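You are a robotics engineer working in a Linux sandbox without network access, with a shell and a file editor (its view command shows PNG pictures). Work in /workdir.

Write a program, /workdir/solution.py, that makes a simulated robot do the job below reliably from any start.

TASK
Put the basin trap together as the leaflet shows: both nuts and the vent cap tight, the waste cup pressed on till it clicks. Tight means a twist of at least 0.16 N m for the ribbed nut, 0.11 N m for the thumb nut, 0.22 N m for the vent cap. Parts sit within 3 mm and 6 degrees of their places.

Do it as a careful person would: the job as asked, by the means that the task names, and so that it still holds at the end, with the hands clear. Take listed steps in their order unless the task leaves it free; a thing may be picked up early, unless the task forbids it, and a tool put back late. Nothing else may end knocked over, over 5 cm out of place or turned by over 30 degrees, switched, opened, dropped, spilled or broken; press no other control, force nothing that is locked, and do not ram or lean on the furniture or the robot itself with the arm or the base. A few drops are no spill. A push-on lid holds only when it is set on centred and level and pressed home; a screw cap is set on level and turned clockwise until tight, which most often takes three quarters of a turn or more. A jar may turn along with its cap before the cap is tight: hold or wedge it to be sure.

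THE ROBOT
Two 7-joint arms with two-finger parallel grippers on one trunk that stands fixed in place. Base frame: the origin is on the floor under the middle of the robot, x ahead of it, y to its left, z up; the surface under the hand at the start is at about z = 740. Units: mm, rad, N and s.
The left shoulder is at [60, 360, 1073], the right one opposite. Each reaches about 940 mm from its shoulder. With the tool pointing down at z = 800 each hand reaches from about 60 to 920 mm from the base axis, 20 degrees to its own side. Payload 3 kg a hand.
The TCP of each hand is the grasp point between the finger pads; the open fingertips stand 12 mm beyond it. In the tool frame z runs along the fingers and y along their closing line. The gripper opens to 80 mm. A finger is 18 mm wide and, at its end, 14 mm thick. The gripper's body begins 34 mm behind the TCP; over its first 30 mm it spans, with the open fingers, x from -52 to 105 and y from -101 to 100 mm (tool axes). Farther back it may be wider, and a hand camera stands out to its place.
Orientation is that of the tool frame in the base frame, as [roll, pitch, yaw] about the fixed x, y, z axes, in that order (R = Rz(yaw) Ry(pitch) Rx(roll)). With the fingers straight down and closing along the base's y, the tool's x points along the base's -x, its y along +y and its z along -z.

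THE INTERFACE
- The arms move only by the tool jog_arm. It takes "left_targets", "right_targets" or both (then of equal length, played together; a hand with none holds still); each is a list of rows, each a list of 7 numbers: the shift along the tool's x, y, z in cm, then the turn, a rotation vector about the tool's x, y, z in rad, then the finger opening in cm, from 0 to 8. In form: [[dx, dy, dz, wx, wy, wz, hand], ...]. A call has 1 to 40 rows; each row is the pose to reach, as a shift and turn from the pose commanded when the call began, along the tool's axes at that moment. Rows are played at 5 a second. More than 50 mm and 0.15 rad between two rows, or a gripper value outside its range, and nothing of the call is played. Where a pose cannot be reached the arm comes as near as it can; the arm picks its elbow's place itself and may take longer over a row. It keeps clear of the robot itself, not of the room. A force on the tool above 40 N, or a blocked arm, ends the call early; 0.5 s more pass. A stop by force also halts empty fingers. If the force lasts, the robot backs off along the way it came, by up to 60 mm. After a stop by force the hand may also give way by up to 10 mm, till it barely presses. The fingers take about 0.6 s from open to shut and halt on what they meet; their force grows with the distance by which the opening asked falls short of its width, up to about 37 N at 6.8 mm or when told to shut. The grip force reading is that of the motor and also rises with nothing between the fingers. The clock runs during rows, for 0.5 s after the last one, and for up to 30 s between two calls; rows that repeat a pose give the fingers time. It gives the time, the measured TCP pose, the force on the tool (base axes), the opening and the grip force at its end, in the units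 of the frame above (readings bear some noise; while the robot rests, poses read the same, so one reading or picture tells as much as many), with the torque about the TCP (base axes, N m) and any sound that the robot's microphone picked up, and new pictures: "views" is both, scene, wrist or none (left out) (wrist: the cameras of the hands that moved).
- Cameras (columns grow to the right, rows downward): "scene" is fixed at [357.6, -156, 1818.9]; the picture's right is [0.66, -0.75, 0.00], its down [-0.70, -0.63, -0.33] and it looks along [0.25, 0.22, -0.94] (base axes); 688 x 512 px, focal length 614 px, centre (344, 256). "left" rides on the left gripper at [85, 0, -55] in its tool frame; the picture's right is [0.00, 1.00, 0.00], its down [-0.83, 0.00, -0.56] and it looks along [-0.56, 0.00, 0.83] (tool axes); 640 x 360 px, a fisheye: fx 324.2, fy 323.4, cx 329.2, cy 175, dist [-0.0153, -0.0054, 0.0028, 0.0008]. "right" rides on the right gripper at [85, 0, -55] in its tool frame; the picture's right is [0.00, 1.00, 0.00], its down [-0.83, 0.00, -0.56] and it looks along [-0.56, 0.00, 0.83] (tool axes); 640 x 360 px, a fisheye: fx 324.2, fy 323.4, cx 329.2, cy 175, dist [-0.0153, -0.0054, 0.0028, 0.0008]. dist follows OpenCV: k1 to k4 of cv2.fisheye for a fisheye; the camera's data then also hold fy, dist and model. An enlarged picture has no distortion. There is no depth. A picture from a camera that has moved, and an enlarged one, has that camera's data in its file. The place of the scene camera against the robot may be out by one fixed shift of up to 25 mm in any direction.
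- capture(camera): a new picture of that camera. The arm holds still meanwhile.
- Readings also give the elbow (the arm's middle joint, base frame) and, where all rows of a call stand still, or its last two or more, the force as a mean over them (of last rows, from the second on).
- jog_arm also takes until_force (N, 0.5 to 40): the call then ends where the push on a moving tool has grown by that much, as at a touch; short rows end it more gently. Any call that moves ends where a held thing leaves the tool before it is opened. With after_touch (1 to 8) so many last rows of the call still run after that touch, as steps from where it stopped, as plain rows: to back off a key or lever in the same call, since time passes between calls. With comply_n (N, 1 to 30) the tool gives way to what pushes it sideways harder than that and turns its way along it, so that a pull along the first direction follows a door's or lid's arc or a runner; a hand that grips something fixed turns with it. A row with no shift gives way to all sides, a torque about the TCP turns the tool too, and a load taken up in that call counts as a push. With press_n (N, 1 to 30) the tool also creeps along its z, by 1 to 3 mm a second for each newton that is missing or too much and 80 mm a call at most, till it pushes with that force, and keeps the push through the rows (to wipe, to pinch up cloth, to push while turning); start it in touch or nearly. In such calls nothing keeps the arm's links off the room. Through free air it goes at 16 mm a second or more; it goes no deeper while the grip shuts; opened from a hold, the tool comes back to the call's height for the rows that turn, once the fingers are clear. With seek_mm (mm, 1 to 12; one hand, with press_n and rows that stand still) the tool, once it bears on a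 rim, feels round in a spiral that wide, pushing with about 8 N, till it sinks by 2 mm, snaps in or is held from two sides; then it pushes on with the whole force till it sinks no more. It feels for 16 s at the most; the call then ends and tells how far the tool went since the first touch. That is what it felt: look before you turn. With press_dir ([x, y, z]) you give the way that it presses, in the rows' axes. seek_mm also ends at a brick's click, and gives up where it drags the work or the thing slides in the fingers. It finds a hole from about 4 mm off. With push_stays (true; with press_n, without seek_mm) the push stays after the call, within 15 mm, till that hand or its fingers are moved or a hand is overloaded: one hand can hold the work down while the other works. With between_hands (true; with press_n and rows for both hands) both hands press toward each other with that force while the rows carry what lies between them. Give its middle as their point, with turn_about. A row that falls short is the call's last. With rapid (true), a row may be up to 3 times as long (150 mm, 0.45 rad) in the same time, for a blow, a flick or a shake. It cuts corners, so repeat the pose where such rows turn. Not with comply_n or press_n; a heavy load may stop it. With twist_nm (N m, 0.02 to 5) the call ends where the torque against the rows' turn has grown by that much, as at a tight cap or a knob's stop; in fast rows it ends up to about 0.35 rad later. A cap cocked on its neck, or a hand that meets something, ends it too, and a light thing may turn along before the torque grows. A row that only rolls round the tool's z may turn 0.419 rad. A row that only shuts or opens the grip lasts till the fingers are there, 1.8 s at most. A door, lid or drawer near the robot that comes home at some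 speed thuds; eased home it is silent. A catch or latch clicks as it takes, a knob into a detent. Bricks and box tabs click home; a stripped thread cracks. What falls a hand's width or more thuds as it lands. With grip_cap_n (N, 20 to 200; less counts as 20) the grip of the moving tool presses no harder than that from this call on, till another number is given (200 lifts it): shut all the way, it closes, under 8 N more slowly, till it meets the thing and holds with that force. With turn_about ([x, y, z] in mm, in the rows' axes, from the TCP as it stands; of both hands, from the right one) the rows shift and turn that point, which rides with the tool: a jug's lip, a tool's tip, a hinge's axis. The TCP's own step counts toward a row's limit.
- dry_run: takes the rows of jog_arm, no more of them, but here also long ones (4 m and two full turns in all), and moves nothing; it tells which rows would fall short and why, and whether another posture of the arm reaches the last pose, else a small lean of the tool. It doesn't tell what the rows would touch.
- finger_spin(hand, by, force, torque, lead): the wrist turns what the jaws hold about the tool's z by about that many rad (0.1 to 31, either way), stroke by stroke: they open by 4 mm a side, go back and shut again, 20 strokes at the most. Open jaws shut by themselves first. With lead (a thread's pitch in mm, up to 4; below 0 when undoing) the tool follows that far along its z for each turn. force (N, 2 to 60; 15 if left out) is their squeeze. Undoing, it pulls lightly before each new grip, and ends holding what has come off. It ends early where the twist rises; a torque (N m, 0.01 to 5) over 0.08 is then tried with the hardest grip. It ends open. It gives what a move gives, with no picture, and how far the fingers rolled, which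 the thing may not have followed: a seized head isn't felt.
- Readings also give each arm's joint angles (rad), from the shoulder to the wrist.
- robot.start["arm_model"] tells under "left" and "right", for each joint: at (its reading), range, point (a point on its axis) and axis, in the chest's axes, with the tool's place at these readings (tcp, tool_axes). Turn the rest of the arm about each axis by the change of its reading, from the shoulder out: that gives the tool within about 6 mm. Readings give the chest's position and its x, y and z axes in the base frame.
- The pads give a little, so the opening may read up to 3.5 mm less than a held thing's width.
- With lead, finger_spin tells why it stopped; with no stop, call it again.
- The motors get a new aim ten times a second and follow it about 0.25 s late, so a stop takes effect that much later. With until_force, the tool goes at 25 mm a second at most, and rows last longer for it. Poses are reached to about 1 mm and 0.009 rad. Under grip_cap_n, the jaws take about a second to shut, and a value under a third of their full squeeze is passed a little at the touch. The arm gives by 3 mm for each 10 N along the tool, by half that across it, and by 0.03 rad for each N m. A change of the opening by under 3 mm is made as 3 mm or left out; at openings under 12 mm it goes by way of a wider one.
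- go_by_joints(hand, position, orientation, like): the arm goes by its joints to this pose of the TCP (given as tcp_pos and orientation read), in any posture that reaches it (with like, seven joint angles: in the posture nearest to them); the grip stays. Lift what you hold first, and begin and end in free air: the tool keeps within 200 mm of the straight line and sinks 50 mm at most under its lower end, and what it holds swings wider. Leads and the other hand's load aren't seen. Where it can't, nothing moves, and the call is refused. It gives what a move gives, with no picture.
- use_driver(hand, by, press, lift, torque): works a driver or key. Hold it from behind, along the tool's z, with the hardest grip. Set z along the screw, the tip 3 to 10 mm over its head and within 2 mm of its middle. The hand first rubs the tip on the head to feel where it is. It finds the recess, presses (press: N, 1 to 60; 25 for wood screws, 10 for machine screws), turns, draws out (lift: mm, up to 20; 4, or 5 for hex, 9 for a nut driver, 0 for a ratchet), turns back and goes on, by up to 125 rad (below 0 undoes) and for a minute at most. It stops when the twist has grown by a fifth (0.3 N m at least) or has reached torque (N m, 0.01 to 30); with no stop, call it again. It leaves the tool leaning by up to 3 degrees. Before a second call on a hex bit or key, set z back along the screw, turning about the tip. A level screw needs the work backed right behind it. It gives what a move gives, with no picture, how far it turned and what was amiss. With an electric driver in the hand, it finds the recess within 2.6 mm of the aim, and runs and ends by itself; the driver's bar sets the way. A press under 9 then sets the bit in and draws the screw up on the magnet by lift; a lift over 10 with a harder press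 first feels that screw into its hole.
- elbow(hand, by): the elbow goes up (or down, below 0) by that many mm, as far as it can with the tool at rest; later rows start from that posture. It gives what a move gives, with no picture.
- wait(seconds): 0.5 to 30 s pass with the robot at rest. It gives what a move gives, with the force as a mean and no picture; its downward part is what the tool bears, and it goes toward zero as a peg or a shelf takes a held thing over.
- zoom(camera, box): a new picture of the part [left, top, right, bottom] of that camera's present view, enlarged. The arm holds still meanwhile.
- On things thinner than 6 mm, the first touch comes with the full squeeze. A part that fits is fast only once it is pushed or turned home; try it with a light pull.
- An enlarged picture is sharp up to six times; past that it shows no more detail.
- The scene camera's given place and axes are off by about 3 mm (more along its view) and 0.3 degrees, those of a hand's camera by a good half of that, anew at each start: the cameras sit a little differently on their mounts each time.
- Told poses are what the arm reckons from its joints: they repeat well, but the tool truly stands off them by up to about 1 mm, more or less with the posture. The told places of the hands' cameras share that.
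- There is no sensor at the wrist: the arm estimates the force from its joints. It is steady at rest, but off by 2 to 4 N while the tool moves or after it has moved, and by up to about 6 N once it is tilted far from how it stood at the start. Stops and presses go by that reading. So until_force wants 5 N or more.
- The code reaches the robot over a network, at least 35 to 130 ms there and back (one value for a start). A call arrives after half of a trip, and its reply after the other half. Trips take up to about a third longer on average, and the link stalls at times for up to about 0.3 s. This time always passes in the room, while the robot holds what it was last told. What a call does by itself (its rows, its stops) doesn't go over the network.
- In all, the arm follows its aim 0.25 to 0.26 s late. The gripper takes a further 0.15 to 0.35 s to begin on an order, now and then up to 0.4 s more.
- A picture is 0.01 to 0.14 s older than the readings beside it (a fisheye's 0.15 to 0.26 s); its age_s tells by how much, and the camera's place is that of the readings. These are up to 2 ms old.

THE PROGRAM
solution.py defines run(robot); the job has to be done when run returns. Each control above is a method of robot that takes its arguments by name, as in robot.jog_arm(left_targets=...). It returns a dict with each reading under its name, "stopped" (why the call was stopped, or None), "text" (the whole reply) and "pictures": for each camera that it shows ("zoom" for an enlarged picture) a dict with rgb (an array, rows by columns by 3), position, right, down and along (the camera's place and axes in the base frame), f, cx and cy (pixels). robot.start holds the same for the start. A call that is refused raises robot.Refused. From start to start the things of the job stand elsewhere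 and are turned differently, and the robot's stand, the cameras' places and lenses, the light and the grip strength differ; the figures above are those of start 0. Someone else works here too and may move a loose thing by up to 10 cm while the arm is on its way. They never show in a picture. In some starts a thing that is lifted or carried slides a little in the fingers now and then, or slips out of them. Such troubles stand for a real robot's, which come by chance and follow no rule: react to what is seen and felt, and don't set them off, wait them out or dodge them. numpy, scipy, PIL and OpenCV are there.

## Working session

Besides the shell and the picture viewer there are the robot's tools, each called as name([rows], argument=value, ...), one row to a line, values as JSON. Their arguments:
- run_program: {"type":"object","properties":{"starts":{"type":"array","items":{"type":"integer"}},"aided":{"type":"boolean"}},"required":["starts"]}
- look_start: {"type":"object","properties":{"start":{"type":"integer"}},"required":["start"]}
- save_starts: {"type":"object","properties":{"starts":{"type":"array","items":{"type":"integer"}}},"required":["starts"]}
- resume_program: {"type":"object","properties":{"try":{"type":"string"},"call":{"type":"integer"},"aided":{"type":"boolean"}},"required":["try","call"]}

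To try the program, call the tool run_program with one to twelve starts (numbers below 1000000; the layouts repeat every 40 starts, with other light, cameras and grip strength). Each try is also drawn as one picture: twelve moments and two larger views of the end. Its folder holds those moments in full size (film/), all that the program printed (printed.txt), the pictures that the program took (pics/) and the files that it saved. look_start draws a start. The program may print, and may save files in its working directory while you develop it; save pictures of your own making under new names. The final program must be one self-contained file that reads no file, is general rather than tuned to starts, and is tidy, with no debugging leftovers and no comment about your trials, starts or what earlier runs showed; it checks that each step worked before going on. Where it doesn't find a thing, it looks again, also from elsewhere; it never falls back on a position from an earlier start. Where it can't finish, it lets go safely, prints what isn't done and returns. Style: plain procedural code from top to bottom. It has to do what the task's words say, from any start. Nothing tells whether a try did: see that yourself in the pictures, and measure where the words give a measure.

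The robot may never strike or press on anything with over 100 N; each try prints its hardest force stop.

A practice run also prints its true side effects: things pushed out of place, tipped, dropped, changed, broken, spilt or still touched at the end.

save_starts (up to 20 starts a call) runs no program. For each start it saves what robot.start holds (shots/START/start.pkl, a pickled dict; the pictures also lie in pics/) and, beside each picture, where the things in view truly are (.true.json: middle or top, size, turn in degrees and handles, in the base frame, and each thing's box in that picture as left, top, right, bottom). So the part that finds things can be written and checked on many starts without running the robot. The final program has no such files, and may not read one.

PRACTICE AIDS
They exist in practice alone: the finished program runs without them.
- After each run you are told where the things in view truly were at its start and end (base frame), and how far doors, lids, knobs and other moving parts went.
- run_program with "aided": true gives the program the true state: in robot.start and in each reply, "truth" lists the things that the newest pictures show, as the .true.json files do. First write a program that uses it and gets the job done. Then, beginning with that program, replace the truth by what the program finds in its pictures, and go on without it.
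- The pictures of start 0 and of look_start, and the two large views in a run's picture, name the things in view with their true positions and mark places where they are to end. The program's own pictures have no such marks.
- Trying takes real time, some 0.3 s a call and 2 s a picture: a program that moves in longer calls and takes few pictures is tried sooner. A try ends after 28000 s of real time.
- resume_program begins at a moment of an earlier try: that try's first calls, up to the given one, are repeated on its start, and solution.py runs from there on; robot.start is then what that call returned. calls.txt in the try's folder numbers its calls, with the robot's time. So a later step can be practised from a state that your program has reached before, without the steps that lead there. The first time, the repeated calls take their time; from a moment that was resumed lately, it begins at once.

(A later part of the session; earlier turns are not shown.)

```bash
cd /workdir; ls; ls src dev runs; wc -l src/*
```

```text
__pycache__
data
dev
pics
runs
shots
solution.py
src
start0
dev:
base0.py
cal.py
calls.py
dbg.py
dig.py
ed.py
exp.py
lint.py
log.py
mk.sh
rs.sh
sheet.py
t_bias.py
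t_col.py
t_fall.py
t_fit.py
t_grip.py
t_hold.py
t_hold2.py
t_l3.py
t_ortho.py
t_parts.py
t_sur.py
util.py
x_drop.py

runs:
001_start0
003_start11
004_start11
005_start11
006_start11
007_start11
008_start11
009_start11
010_start11
011_start11
012_start11
013_start11
014_start11
015_start11
016_start11
017_start11
018_start11
019_start11
020_start11
021_start0
021_start1
021_start2
021_start3
021_start4
021_start5
021_start6
021_start7
021_start8
021_start9
022_start10
022_start11
022_start12
022_start13
022_start14
022_start15
022_start16
022_start17
022_start18
022_start19
023_start17
024_start11
024_start17
025_start17
026_start11
027_start18
028_start18
029_start43
030_start40
030_start58
031_start11

src:
10_shapes.py
20_fit.py
30_motion.py
40_survey.py
50_reach.py
60_look.py
65_search.py
70_take.py
80_mount.py
  190 src/10_shapes.py
  150 src/20_fit.py
  176 src/30_motion.py
  225 src/40_survey.py
  204 src/50_reach.py
  120 src/60_look.py
   73 src/65_search.py
  291 src/70_take.py
  258 src/80_mount.py
 1687 total
```

```bash
cd /workdir; cat src/10_shapes* src/20_fit*
```

```text
"""Puts the basin trap together as the leaflet shows. Units: mm, rad, N."""
from collections import namedtuple

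import cv2
import numpy as np
from scipy.optimize import least_squares, linear_sum_assignment
from scipy.spatial.transform import Rotation

UP = np.array([0.0, 0.0, 1.0])
TABLE = 740.0


# ---------------------------------------------------------------- the parts

def ring_profile(inner, outer, height, inner_bevel, outer_bevel):
    a, b = inner_bevel, outer_bevel
    return [(inner + a, 0), (outer - b, 0), (outer, b), (outer, height - b), (outer - b, height),
            (inner + a, height), (inner, height - a), (inner, a)]


# Every part is round. Its half section is a list of (radius, height over its foot).
# The two necks of the trap body count their heights from their rims.
PROFILE = {
    'pipe': [(13.35, 0), (15, 0), (15.95, 1), (15.95, 56.1), (16, 56.1), (16, 62), (15.95, 62), (15.95, 84), (15, 85), (13.35, 85)],
    'washer': ring_profile(16.5, 20.65, 8, 1.0, 0.8),
    'nut': [(22.7, 0), (25.9, 0), (25.9, 23.8), (24.7, 25), (16.75, 25), (16.75, 22.5), (21.4, 22.5), (21.4, 1.3)],
    'ring': ring_profile(18.55, 23.4, 5, 1.3, 1.3),
    'seat': [(0, 0), (10.8, 0), (12, 1.2), (12, 14.3), (15.95, 14.3), (15.95, 22), (14.95, 23), (9.65, 23), (8.45, 21.8),
             (8.45, 3), (0, 3)],
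    'float': [(0, 0), (7.1, 0), (8, 0.9), (8, 15), (7.1, 15.9), (6, 15.9), (6, 31.8), (5.15, 32.7), (0, 32.7)],
    'cap': [(19.65, 0), (22.75, 0), (22.75, 39.5), (21.5, 40.8), (0, 40.8), (0, 38), (18.4, 38), (18.4, 1.25)],
    'cup': [(16.5, 0), (20.4, 0), (20.4, 35.8), (28.3, 35.8), (28.3, 39.2), (20.4, 39.2), (20.4, 43.3), (19.4, 44.3),
            (17.35, 44.3), (17.35, 26), (4.5, 26), (4.5, 42.7), (3, 42.7), (3, 66.5), (2, 67.5), (0, 67.5), (0, 22),
            (16.5, 22)],
    'gasket': ring_profile(20.9, 28.3, 6, 1.0, 0.4),
    'strainer': [(3.6, 0), (28.3, 0), (28.3, 2), (27.3, 3), (8, 3), (8, 11), (3.6, 11)],
    'thumb': ring_profile(3.35, 12.35, 12.4, 0.35, 1.0),
    'cover': [(13, 0), (16, 0), (16, 11), (26.9, 11), (26.9, 16), (18, 18.8), (9, 20.4), (0, 21), (0, 12), (13, 12)],
    'inlet': [(16.4, -40), (20.85, -40), (20.85, -1), (19.85, 0), (17.9, 0), (16.4, -1.5)],
    'vent': [(12.5, -45), (20.85, -45), (20.85, -22), (23.35, -22), (23.35, -18), (17.95, -18), (17.95, -1.2),
             (16.75, 0), (13.7, 0), (12.5, -1.2)],
}
RADIUS = {name: max(r for r, z in section) for name, section in PROFILE.items()}
BORE = {name: min(r for r, z in section) for name, section in PROFILE.items()}
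HEIGHT = {name: max(z for r, z in section) for name, section in PROFILE.items()}
RINGS = ('washer', 'ring', 'gasket')
EITHER_WAY_UP = (*RINGS, 'thumb')
TITLE = {'pipe': 'inlet pipe', 'washer': 'blue washer', 'nut': 'ribbed nut', 'ring': 'red ring', 'seat': 'valve seat',
         'float': 'valve float', 'cap': 'vent cap', 'cup': 'waste cup', 'gasket': 'black gasket', 'strainer': 'strainer',
         'thumb': 'thumb nut', 'cover': 'drain cover', 'inlet': 'inlet neck', 'vent': 'vent neck'}

# The leaflet's steps in their order. Each gives the part's neck and what it is aimed at, then three heights of its
# foot over the neck's rim: where it is clear of everything, where the hand brings it, and where it ends.
Step = namedtuple('Step', 'neck guide clear set_on home')
STEPS = {
    'pipe': Step('inlet', 'inlet', 0, -30.5, -30.5),
    'washer': Step('inlet', 'pipe', 54.5, 52.5, 0),
    'nut': Step('inlet', 'pipe', 54.5, -4.5, -13.5),
    'ring': Step('vent', 'vent', 0, -1.2, -18),
    'seat': Step('vent', 'vent', 0, -14.3, -14.3),
    'float': Step('vent', 'seat', 8.7, -11.5, -11),
    'cap': Step('vent', 'seat', 22.5, -2.4, -12),
    'cup': Step('inlet', 'pipe', 54.5, 36.4, 35.1),
    'gasket': Step('inlet', 'cup', 102.6, 78, 74.3),
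    'strainer': Step('inlet', 'cup', 102.6, 80.4, 80.4),
    'thumb': Step('inlet', 'cup', 102.6, 96.4, 91.5),
    'cover': Step('inlet', 'thumb', 104, 92, 92),
}
# The height of the fingertips over a part's foot and the opening that the jaws then read. Rings are held by their wall.
GRIP = {'pipe': (62, 31.2), 'washer': (1.6, 5), 'nut': (17, 50.7), 'ring': (1.4, 5.5), 'seat': (15.5, 31.2),
        'float': (22, 10.6), 'cap': (22, 45.5), 'cup': (28, 55.6), 'gasket': (1.4, 7.8), 'strainer': (4, 14.8),
        'thumb': (2.2, 23.6), 'cover': (5, 52.4)}
# A part that has fallen over is gripped where it is widest, so far over its foot.
WAIST = {'pipe': 60, 'nut': 15, 'seat': 18, 'float': 14, 'cap': 22, 'cup': 37.5, 'strainer': 3, 'thumb': 9, 'cover': 13.5}
# The twist to which the threads are turned (N m), well over what counts as tight, and their pitch.
THREADS = {'nut': (0.3, 3), 'cap': (0.36, 3), 'thumb': (0.2, 1)}
# A ring is tipped by so much as it goes on, so that its far side hooks over first.
HOOK = {'washer': 0.11, 'ring': 0.11, 'gasket': 0.0}
FINGERTIP = 12.3
PALM = 34.0


def steps_before(name):
    return list(STEPS)[:list(STEPS).index(name)]


# ---------------------------------------------------------------- geometry

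def unit(v):
    return v / np.maximum(np.linalg.norm(v, axis=-1, keepdims=True), 1e-9)


def turn(vector):
    return Rotation.from_rotvec(vector).as_matrix()


def angle_between(a, b):
    return float(np.arccos(np.clip(a @ b, -1, 1)))


def swing(a, b):
    """The shortest turn that takes the direction a to b."""
    normal = np.cross(a, b)
    if np.linalg.norm(normal) < 1e-6:
        normal = np.cross(a, [0.6, 0.8, 0.0])
    return turn(unit(normal) * angle_between(a, b))


def circle(radius, height, count):
    a = (np.arange(count) + 0.5) * 2 * np.pi / count
    return np.c_[radius * np.cos(a), radius * np.sin(a), np.full(count, float(height))]


def hull_points(name, foot, axis, above=-99):
    """Points on the rims of a part that stands with its foot and axis as given."""
    local = np.vstack([circle(r, max(z, above), 20) for r, z in PROFILE[name]])
    return foot + local @ swing(UP, axis).T


def skin(name):
    """Circles on a part's surface, about a millimetre apart."""
    section = np.array(PROFILE[name], float)
    return np.array([circle(*(a + (b - a) * s), 20) for a, b in zip(section, np.roll(section, -1, 0))
                     for s in np.arange(0, 1, 1 / np.ceil(np.linalg.norm(b - a)))])


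SKIN = {name: skin(name) for name in PROFILE}


def resting_tilts(name):
    """For each degree of tilt, the tilt (rad) at which a part comes to rest when it is let go so on the table."""
    rims, tilts = SKIN[name][:, 0], np.radians(np.arange(181))
    radii = np.hypot(rims[:, 0], rims[:, 1])
    middle = np.average(rims[:, 2], weights=radii)
    height = (np.outer(np.sin(tilts), radii) + np.outer(np.cos(tilts), middle - rims[:, 2])).max(1)
    lower = np.array([max(k - 3, 0) + height[max(k - 3, 0):k + 4].argmin() for k in range(181)])
    for _ in range(7):
        lower = lower[lower]
    return tilts[lower]


RESTS = {name: resting_tilts(name) for name in STEPS}


def tilt_of(axis):
    return angle_between(axis, UP)


def upright(axis):
    return tilt_of(axis) < 0.15


def level(axis):
    return abs(axis[2]) > np.cos(0.04)


def leaning(tilt, towards):
    """The axis of a part that is tilted so far in this direction."""
    return np.array([np.sin(tilt) * np.cos(towards), np.sin(tilt) * np.sin(towards), np.cos(tilt)])


def middle_of(name, foot, axis):
    return foot + axis * HEIGHT[name] / 2


def laid(name, place, axis):
    """The foot of a part with this axis that lies on the level of a place, with its middle over it."""
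    foot = place - axis * HEIGHT[name] / 2
    return foot + UP * (place[2] - hull_points(name, foot, axis)[:, 2].min())


def project(picture, points):
    """The pixels at which a picture shows points of the base frame."""
    d = (points - picture['position']) @ np.array([picture['right'], picture['down'], picture['along']]).T
    x, y, z = d[..., 0], d[..., 1], d[..., 2]
    if picture.get('model') == 'fisheye':
        r = np.maximum(np.hypot(x, y), 1e-6)
        t = np.arctan2(r, z)
        scale = t * np.polyval([*picture['dist'][::-1], 1], t * t) / r
    else:
        scale = 1 / np.maximum(z, 1e-3)
    return np.stack([picture['cx'] - 0.5 + picture['f'] * x * scale,
                     picture['cy'] - 0.5 + picture.get('fy', picture['f']) * y * scale], -1)


def paint_hull(mask, picture, points, value=1):
    pixels = np.clip(project(picture, points), -5000, 5000).round().astype(np.int32)
    cv2.fillConvexPoly(mask, cv2.convexHull(pixels), value)


# ---------------------------------------------------------------- measuring a part by its edges

# A measured pose, the share of the part's outline that lies on edges of the picture, and how much more of all its
# edges is borne out than not.
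Fit = namedtuple('Fit', 'foot axis share support')


def in_sight(points, eye, stack):
    """Which points are seen from eye past a stack of parts, each given by its name and the height of its foot."""
    section = np.zeros((3200, 320), np.uint8)
    for name, height in stack:
        cv2.fillPoly(section, [np.round((np.array(PROFILE[name]) + [0, height + 160]) * 10).astype(np.int32)], 1)
    section = cv2.erode(section, np.ones((3, 3), np.uint8))
    rays = points[:, None] + unit(eye - points)[:, None] * np.geomspace(0.3, 90, 160)[:, None]
    rows = np.clip((rays[..., 2] + 160.05) * 10, 0, 3199).astype(int)
    columns = np.clip((np.hypot(rays[..., 0], rays[..., 1]) + 0.05) * 10, 0, 319).astype(int)
    return ~section[rows, columns].any(1)


def visible_edges(name, eye, above, stack):
    """Points, tangents and weights of the edges seen from eye, in the part's frame. Outlines weigh 1, creases less."""
    section = np.array(PROFILE[name], float)
    points, tangents, weights = [], [], []
    for i, (r, z) in enumerate(section):
        r_next, z_next = section[(i + 1) % len(section)]
        sides = unit(np.array([section[i] - section[i - 1], [r_next - r, z_next - z]]))
        if r > 1 and sides[0] @ sides[1] < 0.95:
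            radial = circle(1, 0, int(24 + 2.5 * r))
            rim = radial * r + UP * z
            facing = [((radial * dz - UP * dr) * (eye - rim)).sum(1) > 0 for dr, dz in sides]
            convex = sides[0, 0] * sides[1, 1] > sides[0, 1] * sides[1, 0]
            keep = facing[0] | facing[1] if convex else facing[0] & facing[1]
            points.append(rim[keep])
            tangents.append(np.cross(UP, radial)[keep])
            weights.append(np.where(facing[0] ^ facing[1], 1.0, 0.4 if convex else 0.15)[keep])
        if r > 1 and r_next == r and z_next - z > 4 and np.hypot(*eye[:2]) > r + 1:
            heights = np.arange(z + 1, z_next - 0.5, 1.5)
            for sign in (-1, 1):
                a = np.arctan2(eye[1], eye[0]) + sign * np.arccos(r / np.hypot(*eye[:2]))
                points.append([r * np.cos(a), r * np.sin(a), 0] + np.outer(heights, UP))
                tangents.append(np.tile(UP, (len(heights), 1)))
                weights.append(np.full(len(heights), 0.15 if name in ('nut', 'cap', 'thumb', 'inlet', 'vent') else 1.0))
    points, tangents, weights = np.vstack(points), np.vstack(tangents), np.concatenate(weights)
    keep = in_sight(points, eye, [(name, 0), *stack]) & (points[:, 2] >= above)
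    return points[keep], tangents[keep], weights[keep]


def edge_maps(rgb):
    """The smoothed picture; for twelve directions, how clearly each pixel lies on an edge across it (0 to 1); the grain."""
    smooth = cv2.GaussianBlur(np.sqrt(rgb.astype(np.float32)) * 16, (0, 0), 1.1)
    gx, gy = cv2.Sobel(smooth, -1, 1, 0) / 8, cv2.Sobel(smooth, -1, 0, 1) / 8
    xx, xy, yy = (cv2.GaussianBlur(m.sum(2), (0, 0), 0.8) for m in (gx * gx, gx * gy, gy * gy))
    grain = float(np.median(np.sqrt(xx + yy)))
    across = [np.sqrt(np.abs(xx * c * c + 2 * xy * c * s + yy * s * s))
              for c, s in ((float(np.cos(a)), float(np.sin(a))) for a in np.arange(12) * np.pi / 12)]
    clear = [np.maximum(across[k] - across[(k + 6) % 12] - 0.6 * grain, 0) for k in range(12)]
    return smooth, [m / (m + 1.0 + grain) for m in clear], grain


def spread_maps(maps, width):
    """The edge maps with their edges widened by so many pixels, and how many times smaller they are made."""
    shrink = max(1, int(width / 1.5))
    size = 2 * int(width * 0.6) + 1
    wide = [cv2.dilate(m, np.ones((size, size), np.uint8))[::shrink, ::shrink] for m in maps]
    return np.array([np.pad(cv2.GaussianBlur(m, (0, 0), 0.6 * width / shrink), 1) for m in wide]), shrink


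def fit_part(picture, name, foot, axis=UP, sideways=6.0, depth=4.0, tilt=0.0, above=-12, stack=()):
    """Lays a part's edges over those of an enlarged picture, searching so far round the given pose."""
    if 'edges' not in picture:
        picture['edges'] = edge_maps(picture['rgb'])
    smooth, maps, grain = picture['edges']
    hidden = np.pad(picture['hidden'][3:-3, 3:-3], 3, constant_values=1)
    limit = np.array(hidden.shape[::-1]) - 1
    frame = swing(UP, axis)
    top = foot + axis * HEIGHT[name]
    sight = swing(UP, unit(top - picture['position']))
    px_per_mm = picture['f'] / ((top - picture['position']) @ picture['along'])
    span = np.array([sideways, sideways, depth, tilt, tilt])
    lever = max(RADIUS[name], 0.5 * (HEIGHT[name] - max(above, 0)))
    per_mm = np.array([1, 1, np.linalg.norm(top - picture['position']) / lever, 1.5 / lever, 1.5 / lever])

    def poses(x):
        return top + x[:, :3] @ sight.T, frame @ turn(np.c_[x[:, 3:], np.zeros(len(x))])

    def pixels(x, points):
        tops, frames = poses(x)
        return project(picture, tops[:, None] + (points - UP * HEIGHT[name]) @ frames.transpose(0, 2, 1))

    def edges(x):
        tops, frames = poses(x[None])
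        eye = (picture['position'] - tops[0]) @ frames[0] + UP * HEIGHT[name]
        points, tangents, weights = visible_edges(name, eye, above, stack)
        at = pixels(x[None], points)[0]
        normals = unit(pixels(x[None], points + 0.1 * tangents)[0] - at)[:, ::-1] * [1, -1]
        u, v = np.clip(at.round(), 0, limit).astype(int).T
        keep = hidden[v, u] == 0
        return points[keep], normals[keep], weights[keep]

    def scores(x, seen, spread):
        (points, normals, weights), (wide, shrink) = seen, spread
        bins = np.round(np.arctan2(normals[:, 1], normals[:, 0]) * 12 / np.pi).astype(int) % 12
        at = np.clip(pixels(x, points) / shrink + 1.5, 0, np.array(wide.shape[:0:-1]) - 1).astype(int)
        return wide[bins, at[..., 1], at[..., 0]] @ weights / max(weights.sum(), 1)

    def snap(x, seen, reach):
        points, normals, weights = seen
        at = pixels(x[None], points)[0]
        steps = np.arange(-reach - 1.5, reach + 1.6, 0.5)
        line = (at[:, None] + normals[:, None] * steps[:, None]).astype(np.float32)
        along = normals[:, None, ::-1].astype(np.float32) * np.float32([1, -1])
        colours = sum(cv2.remap(smooth, line + k * along, None, cv2.INTER_LINEAR) for k in (-4, -2, 0, 2, 4)) / 5
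        slope = np.linalg.norm(colours[:, 4:] - colours[:, :-4], axis=2) / 2
        before, here, after = slope[:, :-2], slope[:, 1:-1], slope[:, 2:]
        peaks = np.where((here >= before) & (here > after), here, 0)
        pick = np.arange(len(at)), (peaks * np.exp(-(steps[3:-3] / reach) ** 2)).argmax(1)
        shift = steps[3:-3][pick[1]] + 0.25 * (after - before)[pick] / np.maximum((2 * here - before - after)[pick], 1e-6)
        clear = np.clip(peaks[pick] / (0.5 + grain) - 0.7, 0, 1)
        return at + normals * np.where(clear > 0, shift, 0)[:, None], clear

    random = np.random.default_rng(0)
    cloud = random.uniform(-1, 1, (2500, 5)) * span * random.choice([0.3, 1, 1], (2500, 5))
    best = np.zeros(5)
    for blur in (1.6, 0.8, 0.4, 0.2, 0.1):
        if blur > 0.4 and (span / per_mm).max() < 3 * blur:
            continue
        spread = spread_maps(maps, max(blur * px_per_mm, 1.0))
        for _ in range(3):
            seen = edges(best)
            if len(seen[0]) < 15:
                return Fit(foot, axis, 0.0, -99.0)
            leaders = cloud[np.argsort(-scores(cloud, seen, spread))[:30]]
            best = leaders[0]
            noise = random.normal(0, 1, (600, 5)) * np.minimum(blur * per_mm, span / 2) * random.choice([0.3, 0.7, 1.5], (600, 1))
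            cloud = np.clip(np.vstack([leaders, np.tile(leaders, (20, 1)) + noise]), -1.2 * span, 1.2 * span)
    seen = points, normals, weights = edges(best)
    if len(points) < 15:
        return Fit(foot, axis, 0.0, -99.0)
    for reach in (2.5, 2.0, 1.5):
        found, clear = snap(best, seen, reach)

        def misses(y):
            return np.r_[((pixels((y * span)[None], points)[0] - found) * normals).sum(1) * np.sqrt(weights) * clear, y]

        best = least_squares(misses, best / np.maximum(span, 1e-9), loss='soft_l1', f_scale=0.5).x * span
    tops, frames = poses(best[None])
    axis, clear = frames[0][:, 2], snap(best, seen, 2.0)[1]
    return Fit(tops[0] - axis * HEIGHT[name], axis, np.average(clear, weights=weights ** 3), weights @ (clear - 0.6))
```

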